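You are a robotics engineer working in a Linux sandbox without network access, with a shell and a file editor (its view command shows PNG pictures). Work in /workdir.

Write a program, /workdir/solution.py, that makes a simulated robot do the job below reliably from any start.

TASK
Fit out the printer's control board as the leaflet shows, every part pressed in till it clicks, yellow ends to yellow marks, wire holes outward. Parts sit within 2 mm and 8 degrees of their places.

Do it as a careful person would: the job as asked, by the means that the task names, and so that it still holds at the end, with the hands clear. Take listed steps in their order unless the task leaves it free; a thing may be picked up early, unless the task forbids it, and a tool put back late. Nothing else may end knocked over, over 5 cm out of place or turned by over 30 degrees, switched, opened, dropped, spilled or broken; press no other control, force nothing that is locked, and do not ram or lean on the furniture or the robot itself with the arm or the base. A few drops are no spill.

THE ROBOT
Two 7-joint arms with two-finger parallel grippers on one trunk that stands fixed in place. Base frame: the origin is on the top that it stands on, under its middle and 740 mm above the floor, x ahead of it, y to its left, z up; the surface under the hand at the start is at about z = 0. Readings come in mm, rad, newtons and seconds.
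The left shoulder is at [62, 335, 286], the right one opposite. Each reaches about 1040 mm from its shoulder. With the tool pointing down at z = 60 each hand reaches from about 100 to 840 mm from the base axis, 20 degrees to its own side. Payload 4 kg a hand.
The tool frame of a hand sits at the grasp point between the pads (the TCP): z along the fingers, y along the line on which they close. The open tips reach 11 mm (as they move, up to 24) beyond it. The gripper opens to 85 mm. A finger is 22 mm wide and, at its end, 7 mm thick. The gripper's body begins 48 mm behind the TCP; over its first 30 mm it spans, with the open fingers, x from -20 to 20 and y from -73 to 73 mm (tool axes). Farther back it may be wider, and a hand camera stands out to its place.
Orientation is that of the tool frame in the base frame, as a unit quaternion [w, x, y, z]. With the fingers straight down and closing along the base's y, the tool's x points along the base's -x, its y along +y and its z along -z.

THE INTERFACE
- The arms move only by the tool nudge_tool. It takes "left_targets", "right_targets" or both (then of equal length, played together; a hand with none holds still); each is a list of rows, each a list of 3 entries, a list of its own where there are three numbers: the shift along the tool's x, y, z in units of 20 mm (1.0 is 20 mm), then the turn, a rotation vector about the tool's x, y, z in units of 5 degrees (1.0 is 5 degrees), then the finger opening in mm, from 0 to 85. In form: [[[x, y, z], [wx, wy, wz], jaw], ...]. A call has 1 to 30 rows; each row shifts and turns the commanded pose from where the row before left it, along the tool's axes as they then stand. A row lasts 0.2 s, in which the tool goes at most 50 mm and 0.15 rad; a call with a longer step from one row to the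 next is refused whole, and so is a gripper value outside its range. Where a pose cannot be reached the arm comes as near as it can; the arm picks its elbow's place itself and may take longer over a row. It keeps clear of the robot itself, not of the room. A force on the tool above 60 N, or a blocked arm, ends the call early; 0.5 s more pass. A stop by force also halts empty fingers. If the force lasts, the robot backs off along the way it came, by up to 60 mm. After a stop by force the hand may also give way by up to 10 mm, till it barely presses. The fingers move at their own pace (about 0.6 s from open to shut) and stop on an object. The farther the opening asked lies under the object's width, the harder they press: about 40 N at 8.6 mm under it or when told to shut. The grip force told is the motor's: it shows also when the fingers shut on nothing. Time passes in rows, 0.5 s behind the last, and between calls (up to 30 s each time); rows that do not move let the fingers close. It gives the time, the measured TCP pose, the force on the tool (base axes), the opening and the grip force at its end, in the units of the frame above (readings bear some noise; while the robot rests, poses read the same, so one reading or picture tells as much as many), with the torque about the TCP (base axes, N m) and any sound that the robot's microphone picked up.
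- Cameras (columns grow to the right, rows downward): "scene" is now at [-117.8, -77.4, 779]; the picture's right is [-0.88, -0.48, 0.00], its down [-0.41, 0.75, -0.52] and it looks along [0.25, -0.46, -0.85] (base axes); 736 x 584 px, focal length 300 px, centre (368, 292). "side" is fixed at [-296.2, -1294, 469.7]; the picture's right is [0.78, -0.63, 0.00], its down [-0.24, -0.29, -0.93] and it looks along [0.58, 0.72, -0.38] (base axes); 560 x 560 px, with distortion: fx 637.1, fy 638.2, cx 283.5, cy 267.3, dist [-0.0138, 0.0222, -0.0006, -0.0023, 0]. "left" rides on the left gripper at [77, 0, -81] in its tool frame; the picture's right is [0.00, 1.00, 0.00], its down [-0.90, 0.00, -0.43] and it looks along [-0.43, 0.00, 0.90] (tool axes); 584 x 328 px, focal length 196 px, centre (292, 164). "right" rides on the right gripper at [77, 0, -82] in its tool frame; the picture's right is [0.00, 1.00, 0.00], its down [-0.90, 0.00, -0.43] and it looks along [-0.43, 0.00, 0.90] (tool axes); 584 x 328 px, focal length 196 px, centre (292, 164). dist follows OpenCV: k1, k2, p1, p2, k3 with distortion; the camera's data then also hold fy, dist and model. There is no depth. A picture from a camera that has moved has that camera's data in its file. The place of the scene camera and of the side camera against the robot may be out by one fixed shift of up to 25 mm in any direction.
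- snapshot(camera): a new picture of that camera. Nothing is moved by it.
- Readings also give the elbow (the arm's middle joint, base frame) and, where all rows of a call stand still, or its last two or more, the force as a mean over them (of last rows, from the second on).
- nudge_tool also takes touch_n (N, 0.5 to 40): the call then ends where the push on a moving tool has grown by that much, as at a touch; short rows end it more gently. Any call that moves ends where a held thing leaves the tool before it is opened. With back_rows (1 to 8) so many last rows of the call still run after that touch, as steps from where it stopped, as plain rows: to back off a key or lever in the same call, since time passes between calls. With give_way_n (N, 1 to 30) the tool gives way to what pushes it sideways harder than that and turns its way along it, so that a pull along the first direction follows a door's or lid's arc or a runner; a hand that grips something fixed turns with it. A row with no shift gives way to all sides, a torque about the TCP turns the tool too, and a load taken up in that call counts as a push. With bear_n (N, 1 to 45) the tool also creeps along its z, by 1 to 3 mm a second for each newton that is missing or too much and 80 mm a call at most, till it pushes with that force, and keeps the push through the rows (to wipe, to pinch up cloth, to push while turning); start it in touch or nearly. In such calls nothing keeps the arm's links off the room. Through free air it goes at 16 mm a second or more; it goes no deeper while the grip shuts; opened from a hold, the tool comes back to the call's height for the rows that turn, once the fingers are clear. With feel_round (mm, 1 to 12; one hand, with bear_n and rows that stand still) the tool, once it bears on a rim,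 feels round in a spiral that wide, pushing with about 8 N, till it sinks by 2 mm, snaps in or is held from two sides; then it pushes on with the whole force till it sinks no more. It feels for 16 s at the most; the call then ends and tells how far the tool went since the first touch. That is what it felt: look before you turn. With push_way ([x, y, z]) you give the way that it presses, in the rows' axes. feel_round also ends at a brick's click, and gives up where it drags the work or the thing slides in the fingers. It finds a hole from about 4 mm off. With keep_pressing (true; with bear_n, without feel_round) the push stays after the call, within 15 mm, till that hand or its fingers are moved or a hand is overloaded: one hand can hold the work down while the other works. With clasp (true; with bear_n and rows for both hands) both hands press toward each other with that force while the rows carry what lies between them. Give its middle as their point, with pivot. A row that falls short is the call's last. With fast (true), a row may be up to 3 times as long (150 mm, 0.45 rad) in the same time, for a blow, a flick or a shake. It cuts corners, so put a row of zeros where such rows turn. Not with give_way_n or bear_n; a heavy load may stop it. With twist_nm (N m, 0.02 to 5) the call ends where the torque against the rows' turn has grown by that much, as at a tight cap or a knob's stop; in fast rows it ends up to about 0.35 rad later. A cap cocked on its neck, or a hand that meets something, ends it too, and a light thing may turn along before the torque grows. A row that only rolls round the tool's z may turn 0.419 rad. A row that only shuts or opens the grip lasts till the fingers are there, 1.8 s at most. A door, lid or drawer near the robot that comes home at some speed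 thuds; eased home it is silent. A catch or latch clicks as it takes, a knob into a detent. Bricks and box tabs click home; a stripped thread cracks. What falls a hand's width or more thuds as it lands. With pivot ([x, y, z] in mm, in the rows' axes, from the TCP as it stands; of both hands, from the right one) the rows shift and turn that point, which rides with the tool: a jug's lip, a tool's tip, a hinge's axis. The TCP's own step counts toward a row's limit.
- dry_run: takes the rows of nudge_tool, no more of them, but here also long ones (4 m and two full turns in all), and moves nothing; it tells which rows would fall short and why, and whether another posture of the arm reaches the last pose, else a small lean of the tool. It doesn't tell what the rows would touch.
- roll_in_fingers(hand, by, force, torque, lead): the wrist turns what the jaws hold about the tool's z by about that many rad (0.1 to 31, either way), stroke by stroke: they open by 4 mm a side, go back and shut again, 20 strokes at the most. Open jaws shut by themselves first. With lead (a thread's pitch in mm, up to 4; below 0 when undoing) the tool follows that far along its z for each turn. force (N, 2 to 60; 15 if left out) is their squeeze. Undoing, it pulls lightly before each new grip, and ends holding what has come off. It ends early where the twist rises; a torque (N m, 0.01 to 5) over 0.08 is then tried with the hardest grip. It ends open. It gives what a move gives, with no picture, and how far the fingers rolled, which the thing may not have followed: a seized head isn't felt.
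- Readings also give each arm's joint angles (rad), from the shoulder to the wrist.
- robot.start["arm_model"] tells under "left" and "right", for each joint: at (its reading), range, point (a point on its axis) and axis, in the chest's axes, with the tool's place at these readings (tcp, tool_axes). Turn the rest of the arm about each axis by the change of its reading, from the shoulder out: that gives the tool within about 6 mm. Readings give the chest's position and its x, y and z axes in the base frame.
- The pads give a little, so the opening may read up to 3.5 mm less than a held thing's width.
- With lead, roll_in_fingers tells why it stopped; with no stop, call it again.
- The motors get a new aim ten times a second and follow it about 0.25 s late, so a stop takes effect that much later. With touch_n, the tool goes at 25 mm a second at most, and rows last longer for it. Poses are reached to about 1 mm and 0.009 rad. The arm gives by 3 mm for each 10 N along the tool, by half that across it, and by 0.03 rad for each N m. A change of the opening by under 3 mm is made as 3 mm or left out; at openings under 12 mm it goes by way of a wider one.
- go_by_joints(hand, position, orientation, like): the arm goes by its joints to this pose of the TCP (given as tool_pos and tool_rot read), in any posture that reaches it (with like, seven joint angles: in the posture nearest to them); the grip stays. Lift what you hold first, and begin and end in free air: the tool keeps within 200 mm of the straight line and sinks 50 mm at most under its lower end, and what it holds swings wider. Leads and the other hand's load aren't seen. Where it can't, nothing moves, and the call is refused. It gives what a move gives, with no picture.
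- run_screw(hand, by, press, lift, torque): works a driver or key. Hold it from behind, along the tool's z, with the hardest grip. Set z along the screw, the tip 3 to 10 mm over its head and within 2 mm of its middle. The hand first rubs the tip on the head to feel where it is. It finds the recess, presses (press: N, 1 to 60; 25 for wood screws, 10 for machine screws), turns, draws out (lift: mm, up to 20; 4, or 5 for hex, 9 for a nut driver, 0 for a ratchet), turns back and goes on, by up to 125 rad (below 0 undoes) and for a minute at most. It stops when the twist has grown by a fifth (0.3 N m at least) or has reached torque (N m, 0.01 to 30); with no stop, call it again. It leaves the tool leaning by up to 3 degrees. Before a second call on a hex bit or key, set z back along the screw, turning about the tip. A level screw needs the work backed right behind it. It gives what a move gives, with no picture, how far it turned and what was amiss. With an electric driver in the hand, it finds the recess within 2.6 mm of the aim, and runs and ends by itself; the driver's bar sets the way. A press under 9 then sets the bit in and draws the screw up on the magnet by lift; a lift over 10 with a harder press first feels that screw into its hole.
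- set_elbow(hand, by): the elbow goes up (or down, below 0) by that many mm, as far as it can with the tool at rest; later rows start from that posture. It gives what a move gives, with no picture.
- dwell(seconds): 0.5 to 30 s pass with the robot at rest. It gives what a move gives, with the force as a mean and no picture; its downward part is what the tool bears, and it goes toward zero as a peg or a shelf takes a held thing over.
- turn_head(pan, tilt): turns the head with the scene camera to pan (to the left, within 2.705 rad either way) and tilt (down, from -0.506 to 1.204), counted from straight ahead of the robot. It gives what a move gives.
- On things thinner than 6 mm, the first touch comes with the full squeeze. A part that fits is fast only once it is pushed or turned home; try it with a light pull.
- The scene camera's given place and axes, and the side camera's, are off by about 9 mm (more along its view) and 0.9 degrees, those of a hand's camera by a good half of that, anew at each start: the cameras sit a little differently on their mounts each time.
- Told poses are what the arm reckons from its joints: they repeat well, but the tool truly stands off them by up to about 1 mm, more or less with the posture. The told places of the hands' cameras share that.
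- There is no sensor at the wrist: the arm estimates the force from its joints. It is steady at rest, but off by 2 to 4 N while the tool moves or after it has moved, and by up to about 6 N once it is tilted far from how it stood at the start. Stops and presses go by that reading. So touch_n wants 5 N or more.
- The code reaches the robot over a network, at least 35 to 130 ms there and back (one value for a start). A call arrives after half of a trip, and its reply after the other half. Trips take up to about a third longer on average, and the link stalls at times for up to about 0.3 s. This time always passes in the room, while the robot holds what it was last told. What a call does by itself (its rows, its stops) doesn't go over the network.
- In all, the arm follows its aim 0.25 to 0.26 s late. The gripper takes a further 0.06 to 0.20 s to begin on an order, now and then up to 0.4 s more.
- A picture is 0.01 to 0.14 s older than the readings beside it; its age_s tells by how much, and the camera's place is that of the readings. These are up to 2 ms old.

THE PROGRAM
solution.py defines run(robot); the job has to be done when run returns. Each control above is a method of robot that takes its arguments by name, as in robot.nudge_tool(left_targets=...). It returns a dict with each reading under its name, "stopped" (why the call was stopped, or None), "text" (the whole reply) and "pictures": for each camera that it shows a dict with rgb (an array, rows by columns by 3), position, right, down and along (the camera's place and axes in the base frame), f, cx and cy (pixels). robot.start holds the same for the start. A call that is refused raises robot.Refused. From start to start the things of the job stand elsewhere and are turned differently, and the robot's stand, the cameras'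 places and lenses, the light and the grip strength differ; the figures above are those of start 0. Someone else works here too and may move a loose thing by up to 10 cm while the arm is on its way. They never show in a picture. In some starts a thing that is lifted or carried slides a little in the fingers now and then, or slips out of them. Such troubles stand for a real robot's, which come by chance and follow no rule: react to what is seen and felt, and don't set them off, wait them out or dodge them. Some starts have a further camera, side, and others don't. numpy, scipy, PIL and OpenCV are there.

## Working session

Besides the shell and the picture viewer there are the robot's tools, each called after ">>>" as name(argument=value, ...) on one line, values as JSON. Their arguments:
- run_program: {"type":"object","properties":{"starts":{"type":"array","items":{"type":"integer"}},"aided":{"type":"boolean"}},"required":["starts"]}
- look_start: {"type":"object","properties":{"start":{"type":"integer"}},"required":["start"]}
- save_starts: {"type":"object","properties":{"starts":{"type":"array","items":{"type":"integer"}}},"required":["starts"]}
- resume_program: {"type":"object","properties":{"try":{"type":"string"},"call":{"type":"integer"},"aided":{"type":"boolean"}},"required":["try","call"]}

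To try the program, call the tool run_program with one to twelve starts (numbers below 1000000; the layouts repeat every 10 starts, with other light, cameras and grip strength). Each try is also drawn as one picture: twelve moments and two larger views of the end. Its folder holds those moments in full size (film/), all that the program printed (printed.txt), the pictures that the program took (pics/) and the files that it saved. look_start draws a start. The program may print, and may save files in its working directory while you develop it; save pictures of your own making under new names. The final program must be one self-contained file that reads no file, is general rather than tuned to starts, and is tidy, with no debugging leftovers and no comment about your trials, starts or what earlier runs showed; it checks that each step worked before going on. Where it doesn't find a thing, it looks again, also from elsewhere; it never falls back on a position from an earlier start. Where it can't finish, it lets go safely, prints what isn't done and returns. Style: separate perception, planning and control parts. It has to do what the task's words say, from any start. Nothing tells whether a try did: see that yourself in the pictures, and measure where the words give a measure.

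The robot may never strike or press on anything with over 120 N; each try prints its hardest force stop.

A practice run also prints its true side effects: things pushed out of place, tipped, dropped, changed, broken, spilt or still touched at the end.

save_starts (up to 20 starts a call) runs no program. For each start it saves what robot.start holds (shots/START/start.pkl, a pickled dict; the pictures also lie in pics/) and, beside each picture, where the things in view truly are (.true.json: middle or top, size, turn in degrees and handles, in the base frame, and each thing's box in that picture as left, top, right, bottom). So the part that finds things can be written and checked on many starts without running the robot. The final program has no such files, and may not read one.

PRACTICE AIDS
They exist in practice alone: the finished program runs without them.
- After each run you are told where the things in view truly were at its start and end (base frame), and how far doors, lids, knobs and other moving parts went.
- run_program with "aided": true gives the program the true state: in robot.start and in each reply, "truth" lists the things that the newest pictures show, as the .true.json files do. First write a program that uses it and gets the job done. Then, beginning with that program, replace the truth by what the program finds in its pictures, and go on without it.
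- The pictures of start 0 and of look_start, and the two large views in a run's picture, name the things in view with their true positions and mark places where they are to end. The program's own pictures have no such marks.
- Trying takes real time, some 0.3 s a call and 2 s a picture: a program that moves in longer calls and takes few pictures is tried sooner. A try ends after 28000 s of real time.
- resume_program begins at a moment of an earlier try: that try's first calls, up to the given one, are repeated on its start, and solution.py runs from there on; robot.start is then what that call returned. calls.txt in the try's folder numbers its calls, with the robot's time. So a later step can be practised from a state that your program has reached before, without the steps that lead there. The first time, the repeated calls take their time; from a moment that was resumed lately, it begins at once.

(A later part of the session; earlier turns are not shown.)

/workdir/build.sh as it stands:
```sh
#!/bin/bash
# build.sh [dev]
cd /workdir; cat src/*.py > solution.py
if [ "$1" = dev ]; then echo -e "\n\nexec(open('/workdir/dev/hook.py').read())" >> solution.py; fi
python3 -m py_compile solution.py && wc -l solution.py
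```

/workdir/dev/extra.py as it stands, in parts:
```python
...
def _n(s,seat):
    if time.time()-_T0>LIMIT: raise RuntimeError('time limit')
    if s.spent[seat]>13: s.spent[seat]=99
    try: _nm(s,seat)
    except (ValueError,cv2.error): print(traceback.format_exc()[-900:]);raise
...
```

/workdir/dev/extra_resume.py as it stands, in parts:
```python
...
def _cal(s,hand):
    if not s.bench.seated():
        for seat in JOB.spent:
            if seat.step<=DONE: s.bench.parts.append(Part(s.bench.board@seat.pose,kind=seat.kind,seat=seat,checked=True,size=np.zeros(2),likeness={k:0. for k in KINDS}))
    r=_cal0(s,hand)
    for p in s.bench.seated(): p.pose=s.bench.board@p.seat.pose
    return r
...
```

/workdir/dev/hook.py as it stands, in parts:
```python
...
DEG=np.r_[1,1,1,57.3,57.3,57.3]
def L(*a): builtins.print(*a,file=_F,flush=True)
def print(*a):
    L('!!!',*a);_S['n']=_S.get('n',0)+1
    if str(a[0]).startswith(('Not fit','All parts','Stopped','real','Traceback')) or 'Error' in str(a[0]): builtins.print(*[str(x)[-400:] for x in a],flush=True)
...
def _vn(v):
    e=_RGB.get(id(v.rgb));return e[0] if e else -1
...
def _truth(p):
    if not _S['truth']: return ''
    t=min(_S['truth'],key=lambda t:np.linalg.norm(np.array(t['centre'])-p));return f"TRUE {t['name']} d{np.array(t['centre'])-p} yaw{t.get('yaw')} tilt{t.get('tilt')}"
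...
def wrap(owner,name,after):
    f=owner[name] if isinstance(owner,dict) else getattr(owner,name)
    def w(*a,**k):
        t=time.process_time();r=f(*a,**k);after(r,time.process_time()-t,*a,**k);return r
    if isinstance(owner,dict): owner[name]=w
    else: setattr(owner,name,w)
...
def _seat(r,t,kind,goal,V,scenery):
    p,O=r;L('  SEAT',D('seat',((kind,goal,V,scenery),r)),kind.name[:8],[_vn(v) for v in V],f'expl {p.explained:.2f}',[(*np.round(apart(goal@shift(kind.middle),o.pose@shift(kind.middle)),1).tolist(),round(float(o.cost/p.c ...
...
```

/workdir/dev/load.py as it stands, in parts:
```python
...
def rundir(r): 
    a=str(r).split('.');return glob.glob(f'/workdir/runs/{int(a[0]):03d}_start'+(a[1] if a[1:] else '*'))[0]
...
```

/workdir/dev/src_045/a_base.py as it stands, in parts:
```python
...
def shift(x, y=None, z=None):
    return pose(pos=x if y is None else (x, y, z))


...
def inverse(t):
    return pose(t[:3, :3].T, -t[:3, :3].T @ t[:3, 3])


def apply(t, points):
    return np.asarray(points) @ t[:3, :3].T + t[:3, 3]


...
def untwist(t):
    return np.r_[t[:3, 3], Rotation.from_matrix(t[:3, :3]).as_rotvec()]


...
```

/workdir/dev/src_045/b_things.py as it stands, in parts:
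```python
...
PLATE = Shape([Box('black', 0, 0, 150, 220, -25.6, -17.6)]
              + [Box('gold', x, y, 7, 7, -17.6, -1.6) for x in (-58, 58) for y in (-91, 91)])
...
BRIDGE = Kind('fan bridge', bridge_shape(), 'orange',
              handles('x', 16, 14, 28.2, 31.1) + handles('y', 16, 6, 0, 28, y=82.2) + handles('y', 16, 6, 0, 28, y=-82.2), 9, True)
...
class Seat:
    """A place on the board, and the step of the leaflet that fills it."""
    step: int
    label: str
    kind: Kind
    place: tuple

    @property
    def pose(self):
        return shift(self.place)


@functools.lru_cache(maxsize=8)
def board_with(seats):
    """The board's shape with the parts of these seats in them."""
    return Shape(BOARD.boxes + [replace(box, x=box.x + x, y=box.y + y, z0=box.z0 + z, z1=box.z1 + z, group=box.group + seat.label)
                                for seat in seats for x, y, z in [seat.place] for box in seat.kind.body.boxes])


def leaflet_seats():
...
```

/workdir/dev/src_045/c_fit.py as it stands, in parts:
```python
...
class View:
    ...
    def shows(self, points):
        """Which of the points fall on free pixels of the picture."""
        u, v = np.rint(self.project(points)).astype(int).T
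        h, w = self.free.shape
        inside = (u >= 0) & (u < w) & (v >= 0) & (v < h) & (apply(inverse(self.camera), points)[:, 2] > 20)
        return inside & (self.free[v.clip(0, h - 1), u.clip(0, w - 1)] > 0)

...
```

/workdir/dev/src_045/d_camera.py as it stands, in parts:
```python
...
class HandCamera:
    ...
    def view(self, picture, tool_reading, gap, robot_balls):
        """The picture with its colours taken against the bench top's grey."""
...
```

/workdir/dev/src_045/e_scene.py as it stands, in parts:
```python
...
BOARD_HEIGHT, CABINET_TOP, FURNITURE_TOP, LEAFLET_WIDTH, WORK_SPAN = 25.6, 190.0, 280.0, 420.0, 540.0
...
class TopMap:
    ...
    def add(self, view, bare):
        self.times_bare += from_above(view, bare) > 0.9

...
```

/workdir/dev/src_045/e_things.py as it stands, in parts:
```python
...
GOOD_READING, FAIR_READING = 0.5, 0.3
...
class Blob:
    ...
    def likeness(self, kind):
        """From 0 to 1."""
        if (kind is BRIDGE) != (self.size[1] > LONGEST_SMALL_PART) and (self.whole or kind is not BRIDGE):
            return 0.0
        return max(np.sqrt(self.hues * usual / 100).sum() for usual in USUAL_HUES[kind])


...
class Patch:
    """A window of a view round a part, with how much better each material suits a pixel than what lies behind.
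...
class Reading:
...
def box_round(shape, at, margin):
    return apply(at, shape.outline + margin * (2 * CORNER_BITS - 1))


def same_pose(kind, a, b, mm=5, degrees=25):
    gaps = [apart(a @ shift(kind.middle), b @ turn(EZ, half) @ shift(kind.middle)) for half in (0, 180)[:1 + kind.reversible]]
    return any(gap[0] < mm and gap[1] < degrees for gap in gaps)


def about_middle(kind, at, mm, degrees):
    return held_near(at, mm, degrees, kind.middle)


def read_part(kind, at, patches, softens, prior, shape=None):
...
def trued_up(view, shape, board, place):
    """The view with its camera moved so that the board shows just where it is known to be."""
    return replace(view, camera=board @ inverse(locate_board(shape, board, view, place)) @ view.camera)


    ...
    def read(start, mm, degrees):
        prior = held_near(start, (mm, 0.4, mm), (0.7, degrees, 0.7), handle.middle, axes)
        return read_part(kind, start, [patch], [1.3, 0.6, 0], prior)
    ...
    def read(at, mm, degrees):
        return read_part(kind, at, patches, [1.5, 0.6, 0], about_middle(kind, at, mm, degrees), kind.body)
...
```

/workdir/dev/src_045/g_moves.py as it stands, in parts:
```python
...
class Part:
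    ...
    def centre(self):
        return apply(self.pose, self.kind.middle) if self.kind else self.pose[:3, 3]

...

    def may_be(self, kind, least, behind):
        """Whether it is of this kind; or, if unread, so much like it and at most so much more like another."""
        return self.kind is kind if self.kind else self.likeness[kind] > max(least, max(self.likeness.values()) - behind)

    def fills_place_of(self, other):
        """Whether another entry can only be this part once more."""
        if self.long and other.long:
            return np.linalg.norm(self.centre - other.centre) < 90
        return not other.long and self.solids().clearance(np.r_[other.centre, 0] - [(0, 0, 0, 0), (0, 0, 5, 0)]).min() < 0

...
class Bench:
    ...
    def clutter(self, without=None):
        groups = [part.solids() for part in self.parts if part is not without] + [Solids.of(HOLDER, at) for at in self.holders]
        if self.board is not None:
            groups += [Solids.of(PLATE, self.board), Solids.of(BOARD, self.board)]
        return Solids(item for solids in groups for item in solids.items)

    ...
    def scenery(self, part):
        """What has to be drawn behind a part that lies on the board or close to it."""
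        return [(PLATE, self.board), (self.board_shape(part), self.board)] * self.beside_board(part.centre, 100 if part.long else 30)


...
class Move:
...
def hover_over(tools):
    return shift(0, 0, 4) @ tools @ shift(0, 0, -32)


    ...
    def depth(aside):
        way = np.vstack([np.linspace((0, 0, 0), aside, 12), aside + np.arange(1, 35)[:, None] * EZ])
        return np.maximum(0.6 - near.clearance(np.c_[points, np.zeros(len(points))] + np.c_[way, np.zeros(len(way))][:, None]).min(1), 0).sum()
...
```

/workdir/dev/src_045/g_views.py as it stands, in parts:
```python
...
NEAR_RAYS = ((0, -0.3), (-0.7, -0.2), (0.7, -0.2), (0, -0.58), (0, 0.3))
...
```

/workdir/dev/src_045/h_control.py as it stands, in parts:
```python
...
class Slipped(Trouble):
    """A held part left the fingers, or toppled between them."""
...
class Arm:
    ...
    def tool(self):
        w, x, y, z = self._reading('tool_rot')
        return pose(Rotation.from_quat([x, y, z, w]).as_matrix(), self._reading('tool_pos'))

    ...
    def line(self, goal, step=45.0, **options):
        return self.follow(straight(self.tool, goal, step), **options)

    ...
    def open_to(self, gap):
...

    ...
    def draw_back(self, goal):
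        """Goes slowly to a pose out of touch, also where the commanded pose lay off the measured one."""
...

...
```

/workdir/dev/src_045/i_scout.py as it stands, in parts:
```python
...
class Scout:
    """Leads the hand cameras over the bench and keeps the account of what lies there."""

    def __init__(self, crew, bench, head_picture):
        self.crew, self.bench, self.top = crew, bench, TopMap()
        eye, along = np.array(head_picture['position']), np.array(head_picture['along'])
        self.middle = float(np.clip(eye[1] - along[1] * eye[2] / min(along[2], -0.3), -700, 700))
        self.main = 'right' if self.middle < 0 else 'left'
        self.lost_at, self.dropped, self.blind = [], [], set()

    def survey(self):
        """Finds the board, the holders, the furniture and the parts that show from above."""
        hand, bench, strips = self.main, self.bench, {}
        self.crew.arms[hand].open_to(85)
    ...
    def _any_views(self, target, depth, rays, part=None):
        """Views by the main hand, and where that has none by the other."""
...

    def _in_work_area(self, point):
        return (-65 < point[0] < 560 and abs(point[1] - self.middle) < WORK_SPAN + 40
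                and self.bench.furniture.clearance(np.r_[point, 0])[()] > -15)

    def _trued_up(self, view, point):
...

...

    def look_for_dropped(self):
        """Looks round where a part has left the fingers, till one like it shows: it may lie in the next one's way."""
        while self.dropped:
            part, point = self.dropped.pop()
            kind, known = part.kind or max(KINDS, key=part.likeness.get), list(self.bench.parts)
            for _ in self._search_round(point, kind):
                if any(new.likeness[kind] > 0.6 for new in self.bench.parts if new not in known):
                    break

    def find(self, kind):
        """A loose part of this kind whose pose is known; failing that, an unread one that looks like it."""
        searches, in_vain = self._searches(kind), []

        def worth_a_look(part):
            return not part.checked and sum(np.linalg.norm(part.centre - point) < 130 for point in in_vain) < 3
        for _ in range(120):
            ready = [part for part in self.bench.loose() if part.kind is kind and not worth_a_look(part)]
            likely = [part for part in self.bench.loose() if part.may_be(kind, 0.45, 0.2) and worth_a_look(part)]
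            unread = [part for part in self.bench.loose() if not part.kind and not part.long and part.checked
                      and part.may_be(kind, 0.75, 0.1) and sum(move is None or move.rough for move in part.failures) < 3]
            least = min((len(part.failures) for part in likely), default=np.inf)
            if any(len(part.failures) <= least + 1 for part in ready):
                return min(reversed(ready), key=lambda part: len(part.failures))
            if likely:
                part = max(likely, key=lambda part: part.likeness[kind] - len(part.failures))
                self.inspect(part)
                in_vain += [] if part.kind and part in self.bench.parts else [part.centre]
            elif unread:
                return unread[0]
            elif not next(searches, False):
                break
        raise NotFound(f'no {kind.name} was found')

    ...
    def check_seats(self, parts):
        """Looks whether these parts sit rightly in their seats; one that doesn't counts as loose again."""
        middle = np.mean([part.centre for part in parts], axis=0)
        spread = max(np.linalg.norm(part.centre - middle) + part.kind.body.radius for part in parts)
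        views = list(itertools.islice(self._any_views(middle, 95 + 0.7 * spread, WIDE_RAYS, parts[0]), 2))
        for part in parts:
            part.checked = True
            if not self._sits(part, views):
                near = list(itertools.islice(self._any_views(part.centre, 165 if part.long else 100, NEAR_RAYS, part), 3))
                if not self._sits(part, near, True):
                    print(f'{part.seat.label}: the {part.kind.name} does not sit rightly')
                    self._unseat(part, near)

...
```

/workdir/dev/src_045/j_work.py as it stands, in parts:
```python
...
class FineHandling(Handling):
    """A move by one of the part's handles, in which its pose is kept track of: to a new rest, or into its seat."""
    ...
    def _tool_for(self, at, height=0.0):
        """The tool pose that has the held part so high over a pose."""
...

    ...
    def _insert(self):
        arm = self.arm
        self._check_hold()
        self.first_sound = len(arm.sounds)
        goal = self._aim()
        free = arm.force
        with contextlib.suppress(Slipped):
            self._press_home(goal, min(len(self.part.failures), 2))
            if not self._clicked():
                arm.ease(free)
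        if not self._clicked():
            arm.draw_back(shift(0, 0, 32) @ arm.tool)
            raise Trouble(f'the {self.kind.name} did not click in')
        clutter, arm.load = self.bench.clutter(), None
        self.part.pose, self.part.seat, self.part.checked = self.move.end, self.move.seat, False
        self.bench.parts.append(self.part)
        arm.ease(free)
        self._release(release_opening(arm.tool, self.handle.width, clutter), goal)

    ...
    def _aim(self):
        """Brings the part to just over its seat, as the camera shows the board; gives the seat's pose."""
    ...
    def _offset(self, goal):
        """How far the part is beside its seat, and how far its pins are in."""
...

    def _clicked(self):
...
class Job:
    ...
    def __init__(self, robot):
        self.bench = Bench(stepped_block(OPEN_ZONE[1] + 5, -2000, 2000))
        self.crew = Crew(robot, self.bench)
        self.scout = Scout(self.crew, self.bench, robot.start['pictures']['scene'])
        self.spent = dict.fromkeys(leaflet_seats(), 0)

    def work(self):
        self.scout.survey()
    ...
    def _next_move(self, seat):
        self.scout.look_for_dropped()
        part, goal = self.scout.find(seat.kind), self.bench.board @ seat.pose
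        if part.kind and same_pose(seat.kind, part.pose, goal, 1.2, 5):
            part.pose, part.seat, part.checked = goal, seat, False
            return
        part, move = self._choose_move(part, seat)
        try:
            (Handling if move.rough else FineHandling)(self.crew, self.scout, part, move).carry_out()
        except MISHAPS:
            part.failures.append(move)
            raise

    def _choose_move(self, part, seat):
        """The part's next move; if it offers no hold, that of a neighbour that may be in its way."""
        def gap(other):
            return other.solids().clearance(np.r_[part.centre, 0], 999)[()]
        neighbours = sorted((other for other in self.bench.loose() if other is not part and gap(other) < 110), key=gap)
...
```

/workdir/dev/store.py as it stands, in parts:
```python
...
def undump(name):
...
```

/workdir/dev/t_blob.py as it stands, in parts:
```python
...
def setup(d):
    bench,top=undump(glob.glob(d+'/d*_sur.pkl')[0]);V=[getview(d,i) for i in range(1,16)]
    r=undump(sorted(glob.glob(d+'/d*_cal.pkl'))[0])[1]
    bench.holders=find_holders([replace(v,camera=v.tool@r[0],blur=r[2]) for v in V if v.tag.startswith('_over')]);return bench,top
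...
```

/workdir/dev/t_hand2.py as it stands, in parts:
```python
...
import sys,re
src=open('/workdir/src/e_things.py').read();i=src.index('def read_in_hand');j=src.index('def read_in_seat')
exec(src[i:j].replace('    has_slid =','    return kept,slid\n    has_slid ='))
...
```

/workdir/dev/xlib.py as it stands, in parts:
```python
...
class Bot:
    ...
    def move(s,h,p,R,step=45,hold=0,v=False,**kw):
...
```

```bash
cd /workdir && python3 - <<'E'
import re
p='src/e_things.py';s=open(p).read()
s+='''

def read_in_socket(kind, goal, views, scenery):
    """The best reading of a part that may stand in its socket at any depth."""
    patches = [Patch(view, box_round(kind.body, goal @ shift(0, 0, kind.travel / 2), 4 + kind.travel / 2), scenery) for view in views]
    starts = [goal @ shift(0, 0, share * kind.travel) for share in (0.15, 0.55, 0.95)]
    return min((read_part(kind, at, patches, [1.5, 0.6, 0], about_middle(kind, at, (1, 1, 2), 6), kind.body) for at in starts),
               key=lambda reading: reading.cost)
'''
open(p,'w').write(s)

p='src/g_moves.py';s=open(p).read()
s=s.replace('''    def may_be(self, kind, least, behind):''','''    @property
    def rank(self):
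        """Parts of low rank are taken first: those that have failed least, and those on the board, which may be in the way."""
        return len(self.failures) - 6 * (self.centre[2] > BOARD_HEIGHT)

    def may_be(self, kind, least, behind):''')
open(p,'w').write(s)

p='src/i_scout.py';s=open(p).read()
s=s.replace("self.lost_at, self.dropped, self.blind = [], [], set()","self.lost_at, self.dropped, self.blind, self.unclicked = [], [], set(), {}")
s=s.replace('''    def look_for_dropped(self):''','''    def look_into(self, seat):
        """After a press without a click: enters the part if it has stayed behind in the socket."""
        if seat not in self.unclicked:
            return
        bench, tried, goal = self.bench, self.unclicked.pop(seat), self.bench.board @ seat.pose
        part = replace(tried, pose=goal @ shift(0, 0, seat.kind.travel), kind=seat.kind, checked=True, sure=True)
        bench.parts.append(part)
        try:
            views = [self._trued_up(view, part.centre) for view in self._near_views(part) if view.shows(part.centre[None]).all()]
        finally:
            bench.parts.remove(part)
        reading = read_in_socket(seat.kind, goal, views, bench.scenery(part)) if views else None
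        if reading and reading.explained > FAIR_READING:
            part.pose, self.dropped = reading.pose, []
            bench.parts = [other for other in bench.parts if other.seat or not part.fills_place_of(other)] + [part]

    def look_for_dropped(self):''')
s=s.replace('''            least = min((len(part.failures) for part in likely), default=np.inf)
            if any(len(part.failures) <= least + 1 for part in ready):
                return min(reversed(ready), key=lambda part: len(part.failures))
            if likely:
                part = max(likely, key=lambda part: part.likeness[kind] - len(part.failures))''','''            least = min((part.rank for part in likely), default=np.inf)
            if any(part.rank <= least + 1 for part in ready):
                return min(reversed(ready), key=lambda part: part.rank)
            if likely:
                part = max(likely, key=lambda part: part.likeness[kind] - part.rank)''')
s=s.replace('''                near = list(itertools.islice(self._any_views(part.centre, 165 if part.long else 100, NEAR_RAYS, part), 3))
''','''                near = self._near_views(part)
''')
s=s.replace('''    def _in_work_area(self, point):''','''    def _near_views(self, part):
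        return list(itertools.islice(self._any_views(part.centre, 165 if part.long else 100, NEAR_RAYS, part), 3))

    def _in_work_area(self, point):''')
open(p,'w').write(s)

p='src/j_work.py';s=open(p).read()
s=s.replace('''        self.first_sound = len(arm.sounds)
        goal = self._aim()''','''        self.first_sound, self.scout.unclicked[self.move.seat] = len(arm.sounds), self.part
        goal = self._aim()''')
s=s.replace('''        clutter, arm.load = self.bench.clutter(), None
''','''        del self.scout.unclicked[self.move.seat]
        clutter, arm.load = self.bench.clutter(), None
''')
s=s.replace('''        self.spent = dict.fromkeys(leaflet_seats(), 0)

''','''        self.spent, self.clicked = dict.fromkeys(leaflet_seats(), 0), set()

''')
s=s.replace('''        self.scout.look_for_dropped()
        part, goal = self.scout.find(seat.kind), self.bench.board @ seat.pose
        if part.kind and same_pose(seat.kind, part.pose, goal, 1.2, 5):''','''        self.scout.look_into(seat)
        self.scout.look_for_dropped()
        part, goal = self.scout.find(seat.kind), self.bench.board @ seat.pose
        if seat in self.clicked and part.kind and same_pose(seat.kind, part.pose, goal, 1.2, 5):''')
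s=s.replace('''            part.failures.append(move)
            raise

''','''            part.failures.append(move)
            raise
        finally:
            if move.seat:
                (self.clicked.add if part.seat else self.clicked.discard)(seat)

''')
open(p,'w').write(s)
E
diff -ru dev/src_045 src | grep '^[+-]' ; cat dev/load.py; sed -n 100,135p src/b_things.py; grep -n "class Seat" -A25 src/b_things.py
```

```text
--- dev/src_045/e_things.py	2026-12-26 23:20:44.519115100 +0000
+++ src/e_things.py	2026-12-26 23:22:53.757055778 +0000
+
+
+def read_in_socket(kind, goal, views, scenery):
+    """The best reading of a part that may stand in its socket at any depth."""
+    patches = [Patch(view, box_round(kind.body, goal @ shift(0, 0, kind.travel / 2), 4 + kind.travel / 2), scenery) for view in views]
+    starts = [goal @ shift(0, 0, share * kind.travel) for share in (0.15, 0.55, 0.95)]
+    return min((read_part(kind, at, patches, [1.5, 0.6, 0], about_middle(kind, at, (1, 1, 2), 6), kind.body) for at in starts),
+               key=lambda reading: reading.cost)
--- dev/src_045/g_moves.py	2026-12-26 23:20:44.518925600 +0000
+++ src/g_moves.py	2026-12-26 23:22:53.757307068 +0000
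+    @property
+    def rank(self):
+        """Parts of low rank are taken first: those that have failed least, and those on the board, which may be in the way."""
+        return len(self.failures) - 6 * (self.centre[2] > BOARD_HEIGHT)
+
--- dev/src_045/i_scout.py	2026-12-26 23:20:44.519023130 +0000
+++ src/i_scout.py	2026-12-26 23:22:53.757463258 +0000
-        self.lost_at, self.dropped, self.blind = [], [], set()
+        self.lost_at, self.dropped, self.blind, self.unclicked = [], [], set(), {}
+    def _near_views(self, part):
+        return list(itertools.islice(self._any_views(part.centre, 165 if part.long else 100, NEAR_RAYS, part), 3))
+
+    def look_into(self, seat):
+        """After a press without a click: enters the part if it has stayed behind in the socket."""
+        if seat not in self.unclicked:
+            return
+        bench, tried, goal = self.bench, self.unclicked.pop(seat), self.bench.board @ seat.pose
+        part = replace(tried, pose=goal @ shift(0, 0, seat.kind.travel), kind=seat.kind, checked=True, sure=True)
+        bench.parts.append(part)
+        try:
+            views = [self._trued_up(view, part.centre) for view in self._near_views(part) if view.shows(part.centre[None]).all()]
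+        finally:
+            bench.parts.remove(part)
+        reading = read_in_socket(seat.kind, goal, views, bench.scenery(part)) if views else None
+        if reading and reading.explained > FAIR_READING:
+            part.pose, self.dropped = reading.pose, []
+            bench.parts = [other for other in bench.parts if other.seat or not part.fills_place_of(other)] + [part]
+
-            least = min((len(part.failures) for part in likely), default=np.inf)
-            if any(len(part.failures) <= least + 1 for part in ready):
-                return min(reversed(ready), key=lambda part: len(part.failures))
+            least = min((part.rank for part in likely), default=np.inf)
+            if any(part.rank <= least + 1 for part in ready):
+                return min(reversed(ready), key=lambda part: part.rank)
-                part = max(likely, key=lambda part: part.likeness[kind] - len(part.failures))
+                part = max(likely, key=lambda part: part.likeness[kind] - part.rank)
-                near = list(itertools.islice(self._any_views(part.centre, 165 if part.long else 100, NEAR_RAYS, part), 3))
+                near = self._near_views(part)
--- dev/src_045/j_work.py	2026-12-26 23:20:44.519052660 +0000
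+++ src/j_work.py	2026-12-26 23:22:53.757725748 +0000
-        self.first_sound = len(arm.sounds)
+        self.first_sound, self.scout.unclicked[self.move.seat] = len(arm.sounds), self.part
+        del self.scout.unclicked[self.move.seat]
-        self.spent = dict.fromkeys(leaflet_seats(), 0)
+        self.spent, self.clicked = dict.fromkeys(leaflet_seats(), 0), set()
+        self.scout.look_into(seat)
-        if part.kind and same_pose(seat.kind, part.pose, goal, 1.2, 5):
+        if seat in self.clicked and part.kind and same_pose(seat.kind, part.pose, goal, 1.2, 5):
+        finally:
+            if move.seat:
+                (self.clicked.add if part.seat else self.clicked.discard)(seat)
import os
os.environ["OMP_NUM_THREADS"]=os.environ["OPENBLAS_NUM_THREADS"]="1"
"""executes the src files in one namespace (development)"""
import glob,pickle,os,time
def _load(g,upto='z'):
    for f in sorted(glob.glob('/workdir/src/*.py')):
        if os.path.basename(f)[0]<=upto: exec(compile(open(f).read(),f,'exec'),g)
_load(globals())
np.set_printoptions(precision=2,suppress=True,linewidth=170)
_a=np.radians(25.5)
NOM=pose(np.array([[0,1,0],[-np.cos(_a),0,-np.sin(_a)],[-np.sin(_a),0,np.cos(_a)]]).T,(77,0,-81.5))
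def shots(run,tags=None):
    D=[pickle.load(open(f,'rb')) for f in sorted(glob.glob(f'/workdir/runs/{run}*/shot*.pkl'))]
    return [d for d in D if tags is None or d['tag'] in tags.split(',')]
def told(d):
    u,_,v=np.linalg.svd(np.c_[d['right'],d['down'],d['along']]); return pose(u@v,d['position'])
def mkview(d,corr=np.eye(4),blur=.6,grey=None):
    rgb=d['rgb'].astype('f')
    if grey is None:
        hsv=cv2.cvtColor(d['rgb'],cv2.COLOR_RGB2HSV)[:190]; m=(hsv[...,1]<45)&(hsv[...,2]>60)&(hsv[...,2]<170)
        grey=np.median(rgb[:190][m],0)
    free=np.ones(rgb.shape[:2],'f');free[190:]=0
    T=told(d)
    return View(rgb/np.float32(grey),T@corr,d['f'],np.array([d['cx']-.5,d['cy']-.5]),blur,T@inverse(NOM),d['state'][d['hand']+'_finger_gap'],d['hand'],free)
def show(cs,out,scale=4,cols=2,size=None):
    ims=[]
    for c in cs:
        im=np.hstack([c.image,c.drawn,1+c.left*c.trust[...,None]*1.5]);s=scale if size is None else size/c.image.shape[0]
        ims.append(cv2.resize((np.clip(im/2.2,0,1)**.8*255).astype('u1')[...,::-1],None,fx=s,fy=s,interpolation=cv2.INTER_CUBIC))
    tile(ims,out,cols)
def tile(ims,out,cols):
    h=max(i.shape[0] for i in ims);w=max(i.shape[1] for i in ims);rows=(len(ims)+cols-1)//cols
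    M=np.zeros((rows*h,cols*w,3),np.uint8)
    for k,i in enumerate(ims): M[k//cols*h:k//cols*h+i.shape[0],k%cols*w:k%cols*w+i.shape[1]]=i
    cv2.imwrite('/workdir/pics/'+out,M)
exec(open('/workdir/dev/store.py').read())
DEG=np.r_[1,1,1,57.3,57.3,57.3]
def pic(v): return (np.clip(v.rgb/2.2,0,1)**.8*255).astype('u1')[...,::-1]
def rundir(r): 
    a=str(r).split('.');return glob.glob(f'/workdir/runs/{int(a[0]):03d}_start'+(a[1] if a[1:] else '*'))[0]
def dd(r,n): return undump(glob.glob(f"{rundir(r)}/d{int(n):03d}_*.pkl")[0])
    return [Handle('xyz'.index(a), (x - half_x, y - half_y, z0), (x + half_x, y + half_y, z1), shallow) for a in axes]


@dataclass(eq=False)
class Kind:
    """A sort of part. Its frame is that of its seat on the board; `travel` is how far it goes into it."""
    name: str
    shape: Shape
    colour: str
    handles: list
    travel: float
    reversible: bool = False

    def __post_init__(self):
        shape = self.shape
        self.body = Shape([box for box in shape.boxes if box.z1 > 0])
        self.middle, self.pale = shape.outline.mean(0), self.colour == 'white'
        volumes = np.prod(shape.high - shape.low, axis=1)
        self.weight_at = volumes @ (shape.low + shape.high) / 2 / volumes.sum()
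        points = np.vstack([corners if hull is None else hull for corners, hull, volume
                            in zip(shape.corners, shape.hulls, volumes) if volume > 1.5])
        self.hull = points[ConvexHull(points).vertices]
        self.rests, self.steady_rests = [], []
        for down in np.unique(ConvexHull(self.hull).equations[:, :3].round(3), axis=0):
            rest = self.set_down(pose(Rotation.align_vectors([-EZ], [down])[0].as_matrix()))
            steadiness = self._tipping_angle(rest)
            if steadiness > 6 and all(rest[2, :3] @ other[2, :3] < 0.996 for other in self.rests):
                self.rests.append(rest)
                self.steady_rests += [rest] * (steadiness > 20)
        if len(self.steady_rests) < 3:
            self.steady_rests = self.rests

    def _tipping_angle(self, rest):
        points, weight = apply(rest, self.hull), apply(rest, self.weight_at)
        foot = cv2.convexHull(points[points[:, 2] < 0.1, :2].astype(np.float32))
        return float(np.degrees(np.arctan2(cv2.pointPolygonTest(foot, weight[:2].tolist(), True), weight[2])))
178:class Seat:
179-    """A place on the board, and the step of the leaflet that fills it."""
180-    step: int
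181-    label: str
182-    kind: Kind
183-    place: tuple
184-
185-    @property
186-    def pose(self):
187-        return shift(self.place)
188-
189-
190-@functools.lru_cache(maxsize=8)
191-def board_with(seats):
192-    """The board's shape with the parts of these seats in them."""
193-    return Shape(BOARD.boxes + [replace(box, x=box.x + x, y=box.y + y, z0=box.z0 + z, z1=box.z1 + z, group=box.group + seat.label)
194-                                for seat in seats for x, y, z in [seat.place] for box in seat.kind.body.boxes])
195-
196-
197-def leaflet_seats():
198-    seats = [Seat(2, label, STEPPER, (35.9, y, 8.5)) for label, y in (('X', 60), ('Y', 30), ('Z1', 0), ('Z2', -30))]
199-    seats += [Seat(2, 'E', EXTRUDER, (35.9, -60, 8.5))]
200-    seats += [Seat(3, label, kind, (-4.1, y, 8.9))
201-              for label, kind, y in (('20A', FUSE_20, 30), ('15A', FUSE_15, 54), ('10A', FUSE_10, 78))]
202-    seats += [Seat(4, 'RELAY', RELAY, (-6, -30, 8)), Seat(5, 'RADIO', RADIO, (-4.1, -70, 8.5))]
203-    seats += [Seat(6, label, kind, (-48, y, 10))
```

```bash
cd /workdir && python3 - <<'E'
p='src/j_work.py';s=open(p).read()
s=s.replace("self.spent, self.clicked = dict.fromkeys(leaflet_seats(), 0), set()","self.spent = dict.fromkeys(leaflet_seats(), 0)")
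s=s.replace('''        finally:
            if move.seat:
                (self.clicked.add if part.seat else self.clicked.discard)(seat)
''','')
s=s.replace("if seat in self.clicked and part.kind and","if seat not in self.scout.unclicked and part.kind and")
open(p,'w').write(s)
p='src/i_scout.py';s=open(p).read()
s=s.replace('''        """After a press without a click: enters the part if it has stayed behind in the socket."""
        if seat not in self.unclicked:
            return
        bench, tried, goal = self.bench, self.unclicked.pop(seat), self.bench.board @ seat.pose
''','''        """Once after a press without a click: enters the part if it has stayed behind in the socket."""
        bench, tried, goal = self.bench, self.unclicked.get(seat), self.bench.board @ seat.pose
        if tried is None:
            return
        self.unclicked[seat] = None
''')
s=s.replace('''    """Leads the hand cameras over the bench and keeps the account of what lies there."""
''','''    """Leads the hand cameras over the bench and keeps the account of what lies there.

    `unclicked` holds the seats whose last press gave no click, with the part pressed till the seat has been looked into.
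    """
''')
open(p,'w').write(s)
E
cat > dev/t_socket.py <<'E'
from load import *
import sys,collections
S=leaflet_seats();res=collections.defaultdict(list)
print({s.kind.name:s.kind.travel for s in S})
for r in sys.argv[1:]:
    d=rundir(r);cal=undump(sorted(glob.glob(d+'/d*_cal.pkl'))[0])
    seen=set()
    for f in sorted(glob.glob(d+'/d*_seat.pkl')):
        (kind,goal,V,scenery),_=undump(f)
        if kind is BRIDGE: continue
        board=scenery[0][1];own=min(S,key=lambda s:np.linalg.norm(apply(board,s.place)-goal[:3,3]))
        if own.label in seen: continue
        seen.add(own.label)
        R=read_in_socket(kind,goal,V,scenery);res['full',kind.name].append((round(float(R.explained),2),round(float((R.pose[2,3]-goal[2,3])),1)))
        if own.step in seen: continue
        seen.add(own.step)
        done=tuple(s for s in S if s.step<=own.step)
        for s in S:
            g=board@s.pose;c=apply(g,s.kind.middle);W=[v for v in V if v.shows(c[None]).all()]
            if s.step>own.step and W and (s.kind is not BRIDGE or own.step==6):
                R=read_in_socket(s.kind,g,W,[(PLATE,board),(board_with(done),board)]);res['empty',s.kind.name].append(round(float(R.explained),2))
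    (a,out)=cal;V=a[1];board=out[1]
    V=[replace(v,camera=v.tool@out[0]) for v in V[:3]]
    for s in S[:5]:
        g=board@s.pose;c=apply(g,s.kind.middle);W=[trued_up(v,board_with(()),board,np.array(s.place)*(1,1,0)) for v in V if v.shows(c[None]).all()]
        if W: R=read_in_socket(s.kind,g,W,[(PLATE,board),(board_with(()),board)]);res['empty',s.kind.name].append(round(float(R.explained),2))
for k in sorted(res): print(k,sorted(res[k]))
E
cd dev; (timeout 400 ./py t_socket.py 41.111 41.112 41.113 > /tmp/s1.txt 2>&1 &  timeout 400 ./py t_socket.py 41.114 41.116 41.119 > /tmp/s2.txt 2>&1; wait); cat /tmp/s1.txt /tmp/s2.txt
```

```text
{'stepper driver': 6, 'extruder driver': 6, '20 A fuse': 6.5, '15 A fuse': 6.5, '10 A fuse': 6.5, 'relay': 6, 'radio module': 6, 'narrow terminal block': 8, 'wide terminal block': 8, 'fan bridge': 9}
('empty', '10 A fuse') [-8.01, -2.81]
('empty', '15 A fuse') [-4.55, -3.93, -1.92]
('empty', '20 A fuse') [-5.87, -4.14, -3.92]
('empty', 'extruder driver') [-5.11, -3.33, -0.68]
('empty', 'fan bridge') [-4.19, -2.22, -0.3]
('empty', 'narrow terminal block') [-6.29, -3.71, -3.32, -3.28, -3.12, -2.96, -2.9, -2.9, -2.88, -2.68, -2.18, -2.03, -1.65, -1.65, -1.61, -1.52, -1.49, -1.24, -1.2, -1.11, -1.08, -1.03]
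('empty', 'radio module') [-2.43, -2.11, -1.94, -1.88, -1.79, -1.58, -1.47, -1.4, -1.14]
('empty', 'relay') [-6.48, -5.72, -3.55, -3.22, -1.67, -1.43]
('empty', 'stepper driver') [-4.64, -4.61, -4.51, -3.84, -2.82, -2.76, -2.73, -2.69, -1.68, -1.19, -0.93, -0.86]
('empty', 'wide terminal block') [-4.12, -3.79, -3.07, -2.86, -2.62, -2.4, -2.35, -2.24, -2.23, -2.16, -2.01, -1.93, -1.9, -1.81, -1.81, -1.76, -1.72, -1.58, -1.53, -1.35, -1.31]
('full', '10 A fuse') [(0.83, 0.2), (0.85, 0.1), (0.85, 0.2)]
('full', '15 A fuse') [(0.83, -0.1), (0.87, 0.3), (0.88, 0.1)]
('full', '20 A fuse') [(0.76, -0.2), (0.83, 0.0), (0.86, 0.1)]
('full', 'extruder driver') [(0.4, 0.4), (0.6, 0.5), (0.61, -0.0)]
('full', 'narrow terminal block') [(0.48, 0.3), (0.64, 0.4), (0.76, 0.4), (0.76, 0.7), (0.77, 0.1), (0.78, 0.3)]
('full', 'radio module') [(0.7, -0.2), (0.76, -0.3), (0.8, 0.1)]
('full', 'relay') [(0.8, 0.3), (0.86, 0.6), (0.89, 0.3)]
('full', 'stepper driver') [(0.43, 0.8), (0.46, 0.6), (0.47, -0.2), (0.48, 0.4), (0.54, 0.0), (0.56, 0.4), (0.59, -0.1), (0.59, 0.4), (0.63, 0.5), (0.63, 0.9), (0.66, 0.3), (0.67, 0.9)]
('full', 'wide terminal block') [(0.74, 0.4), (0.74, 0.5), (0.76, 0.2), (0.79, 0.4), (0.84, 0.4), (0.84, 0.5)]
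{'stepper driver': 6, 'extruder driver': 6, '20 A fuse': 6.5, '15 A fuse': 6.5, '10 A fuse': 6.5, 'relay': 6, 'radio module': 6, 'narrow terminal block': 8, 'wide terminal block': 8, 'fan bridge': 9}
('empty', '10 A fuse') [-9.98]
('empty', '15 A fuse') [-5.94, -3.94, -3.09]
('empty', '20 A fuse') [-6.97, -4.73, -4.21]
('empty', 'extruder driver') [-4.56, -4.55, -3.72]
('empty', 'fan bridge') [-5.22, -4.62, -3.62]
('empty', 'narrow terminal block') [-5.4, -3.84, -3.77, -3.75, -3.6, -3.42, -3.11, -2.98, -2.74, -2.39, -2.37, -2.07, -1.93, -1.8, -1.69, -1.65, -1.64, -1.44, -1.18, -1.16, -1.09]
('empty', 'radio module') [-2.95, -2.41, -2.16, -2.16, -2.05, -1.79, -1.6, -1.19, -1.13]
('empty', 'relay') [-5.77, -4.01, -3.93, -1.79, -1.59, -1.21]
('empty', 'stepper driver') [-5.35, -4.21, -4.08, -4.05, -3.85, -3.81, -3.73, -3.57, -2.86, -2.76, -2.73, -2.07]
('empty', 'wide terminal block') [-2.48, -2.46, -2.41, -2.3, -2.26, -2.26, -2.15, -2.08, -2.04, -1.89, -1.82, -1.82, -1.78, -1.75, -1.56, -0.69, -0.51, -0.19]
('full', '10 A fuse') [(0.87, -0.1), (0.87, 0.3), (0.88, -0.0)]
('full', '15 A fuse') [(0.86, 0.1), (0.89, -0.2), (0.89, 0.2)]
('full', '20 A fuse') [(0.84, 0.3), (0.86, -0.0), (0.86, 0.4)]
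('full', 'extruder driver') [(0.55, 0.9), (0.62, 0.3), (0.7, 1.0)]
('full', 'narrow terminal block') [(0.69, 1.1), (0.71, 1.2), (0.75, 0.5), (0.75, 0.6), (0.77, 0.8), (0.79, 0.5)]
('full', 'radio module') [(0.78, -0.7), (0.8, 0.1), (0.8, 0.1)]
('full', 'relay') [(0.89, -0.2), (0.89, 0.2), (0.89, 1.4)]
('full', 'stepper driver') [(0.57, 1.4), (0.58, 0.7), (0.61, 0.1), (0.63, 0.9), (0.64, 0.5), (0.64, 0.8), (0.65, 0.2), (0.66, 0.2), (0.67, 1.2), (0.68, 0.2), (0.68, 0.5), (0.68, 0.9)]
('full', 'wide terminal block') [(0.75, 2.0), (0.77, 1.1), (0.78, 0.7), (0.78, 1.0), (0.82, 0.4), (0.83, 0.4)]
```

```bash
cd /workdir && cp dev/extra.py dev/extra_045.py && cat >> dev/extra.py <<'E'

# ---- experiment: leave parts half-way in their sockets once
_LEFT=set()
_ph=FineHandling._press_home
def _p(s,goal,attempt):
    lab=s.move.seat.label
    if lab in _LEFT or lab not in ('X','Z1','20A','RELAY','RADIO','BED','HOT END','FANS'): return _ph(s,goal,attempt)
    _LEFT.add(lab);arm=s.arm
    arm.line(s._tool_for(goal,s.kind.travel*0.5),1,touch_n=6)
    L('   LEAVING',lab,s._offset(goal),s._clicked())
    if s._clicked(): return
    arm.open_to(max(12,s.handle.width+5));arm.dropped_near=arm.tool[:3,3]
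    arm.draw_back(hover_over(arm.tool))
    raise Slipped('test')
FineHandling._press_home=_p
def _so(r,t,kind,goal,V,sc):
    L('  SOCKET',kind.name,[_vn(v) for v in V],f'expl {r.explained:.2f}',untwist(inverse(goal)@r.pose)*DEG,f'{t:.1f}s',_truth(apply(r.pose,kind.middle)))
wrap(G,'read_in_socket',_so)
E
sed -i 's/if s.spent\[seat\]>13/if s.spent[seat]>19/' dev/extra.py; ./build.sh dev
```

```text
3598 solution.py
```

>>> run_program(starts=[160,163], aided=true)

```text
start 160: the program ran to its end; ended at 2999 s after 1789 calls; force stops 0; side effects: none; picture: runs/046_start160/film.png
truly, at the start (base frame, mm): stepper driver middle [417.0, -192.0, 7.0], turned 49.0 degrees; stepper driver middle [424.0, -365.0, 7.0], turned 24.0 degrees; stepper driver middle [408.0, -408.0, 11.0], turned 83.0 degrees; stepper driver middle [322.0, -328.0, 11.0], turned 50.0 degrees; extruder driver middle [333.0, -113.0, 7.0], turned -85.0 degrees; blade fuse middle [375.0, -690.0, 3.0], turned 108.0 degrees; blade fuse middle [358.0, -499.0, 3.0], turned -17.0 degrees; blade fuse middle [181.0, -902.0, 3.0], turned -89.0 degrees; wide terminal block middle [367.0, -305.0, 7.0], turned -101.0 degrees; wide terminal block middle [89.0, -889.0, 7.0], turned 110.0 degrees; narrow terminal block middle [114.0, -608.0, 6.0], turned 147.0 degrees; narrow terminal block middle [346.0, -608.0, 6.0], turned 30.0 degrees; plug-in relay middle [92.0, -133.0, 8.0], turned -164.0 degrees; radio module middle [45.0, -510.0, 8.0], turned 140.0 degrees; fan bridge middle [383.0, -822.0, 16.0], turned -95.0 degrees; thing middle [555.0, -20.0, 83.0], turned 90.0 degrees
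truly, at the end (base frame, mm): stepper driver middle [281.0, -480.0, 40.0], turned -90.0 degrees; stepper driver middle [281.0, -510.0, 40.0], turned -90.0 degrees; stepper driver middle [281.0, -420.0, 40.0], turned -90.0 degrees; stepper driver middle [281.0, -450.0, 40.0], turned -91.0 degrees; extruder driver middle [281.0, -540.0, 40.0], turned -90.0 degrees; blade fuse middle [241.0, -402.0, 38.0], turned -90.0 degrees; blade fuse middle [241.0, -426.0, 38.0], turned -90.0 degrees; blade fuse middle [241.0, -450.0, 38.0], turned 90.0 degrees; wide terminal block middle [197.0, -414.0, 39.0], turned -90.0 degrees; wide terminal block middle [197.0, -458.0, 39.0], turned -90.0 degrees; narrow terminal block middle [197.0, -542.0, 39.0], turned -90.0 degrees; narrow terminal block middle [197.0, -502.0, 39.0], turned -89.0 degrees; plug-in relay middle [239.0, -510.0, 39.0], turned -90.0 degrees; radio module middle [241.0, -550.0, 36.0], turned -91.0 degrees; fan bridge middle [281.0, -480.0, 46.0], turned 90.0 degrees; parts holder middle [220.0, -720.0, 7.0], turned -90.0 degrees
All parts are fitted.
real 10 troubles 2306s cpu 467s sim 2999s views 417 calls 1789 mem 479

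start 163: the program ran to its end; ended at 3366 s after 1816 calls; force stops 0; side effects: none; picture: runs/046_start163/film.png
truly, at the start (base frame, mm): stepper driver middle [65.0, -97.0, 7.0], turned 60.0 degrees; stepper driver middle [399.0, -196.0, 7.0], turned 65.0 degrees; stepper driver middle [349.0, -131.0, 11.0], turned 84.0 degrees; stepper driver middle [78.0, -144.0, 11.0], turned 159.0 degrees; extruder driver middle [100.0, 106.0, 7.0], turned -18.0 degrees; blade fuse middle [361.0, -349.0, 3.0], turned 127.0 degrees; blade fuse middle [337.0, -35.0, 3.0], turned 133.0 degrees; wide terminal block middle [222.0, -58.0, 10.0], turned 151.0 degrees; wide terminal block middle [299.0, -343.0, 7.0], turned -35.0 degrees; narrow terminal block middle [387.0, 7.0, 6.0], turned -88.0 degrees; narrow terminal block middle [354.0, -287.0, 6.0], turned -6.0 degrees; plug-in relay middle [106.0, -208.0, 8.0], turned 90.0 degrees; radio module middle [62.0, -198.0, 8.0], turned -70.0 degrees; fan bridge middle [319.0, -482.0, 16.0], turned 89.0 degrees; thing middle [525.0, -620.0, 83.0], turned 90.0 degrees; leaflet middle [538.0, -89.0, 133.0], turned -85.0 degrees
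truly, at the end (base frame, mm): stepper driver middle [281.0, -210.0, 40.0], turned -90.0 degrees; stepper driver middle [281.0, -150.0, 40.0], turned -90.0 degrees; stepper driver middle [281.0, -180.0, 40.0], turned -90.0 degrees; stepper driver middle [281.0, -120.0, 40.0], turned -90.0 degrees; extruder driver middle [281.0, -240.0, 40.0], turned -91.0 degrees; blade fuse middle [241.0, -102.0, 38.0], turned 90.0 degrees; blade fuse middle [241.0, -126.0, 38.0], turned 90.0 degrees; blade fuse middle [241.0, -150.0, 38.0], turned -90.0 degrees; wide terminal block middle [197.0, -114.0, 39.0], turned -90.0 degrees; wide terminal block middle [197.0, -158.0, 39.0], turned -90.0 degrees; narrow terminal block middle [197.0, -242.0, 39.0], turned -90.0 degrees; narrow terminal block middle [197.0, -202.0, 39.0], turned -90.0 degrees; plug-in relay middle [239.0, -210.0, 39.0], turned -90.0 degrees; radio module middle [241.0, -250.0, 36.0], turned -90.0 degrees; fan bridge middle [281.0, -180.0, 46.0], turned -90.0 degrees; broken fan middle [305.0, 600.0, 8.0], turned -102.0 degrees
All parts are fitted.
real 12 troubles 2548s cpu 523s sim 3366s views 388 calls 1816 mem 498
```

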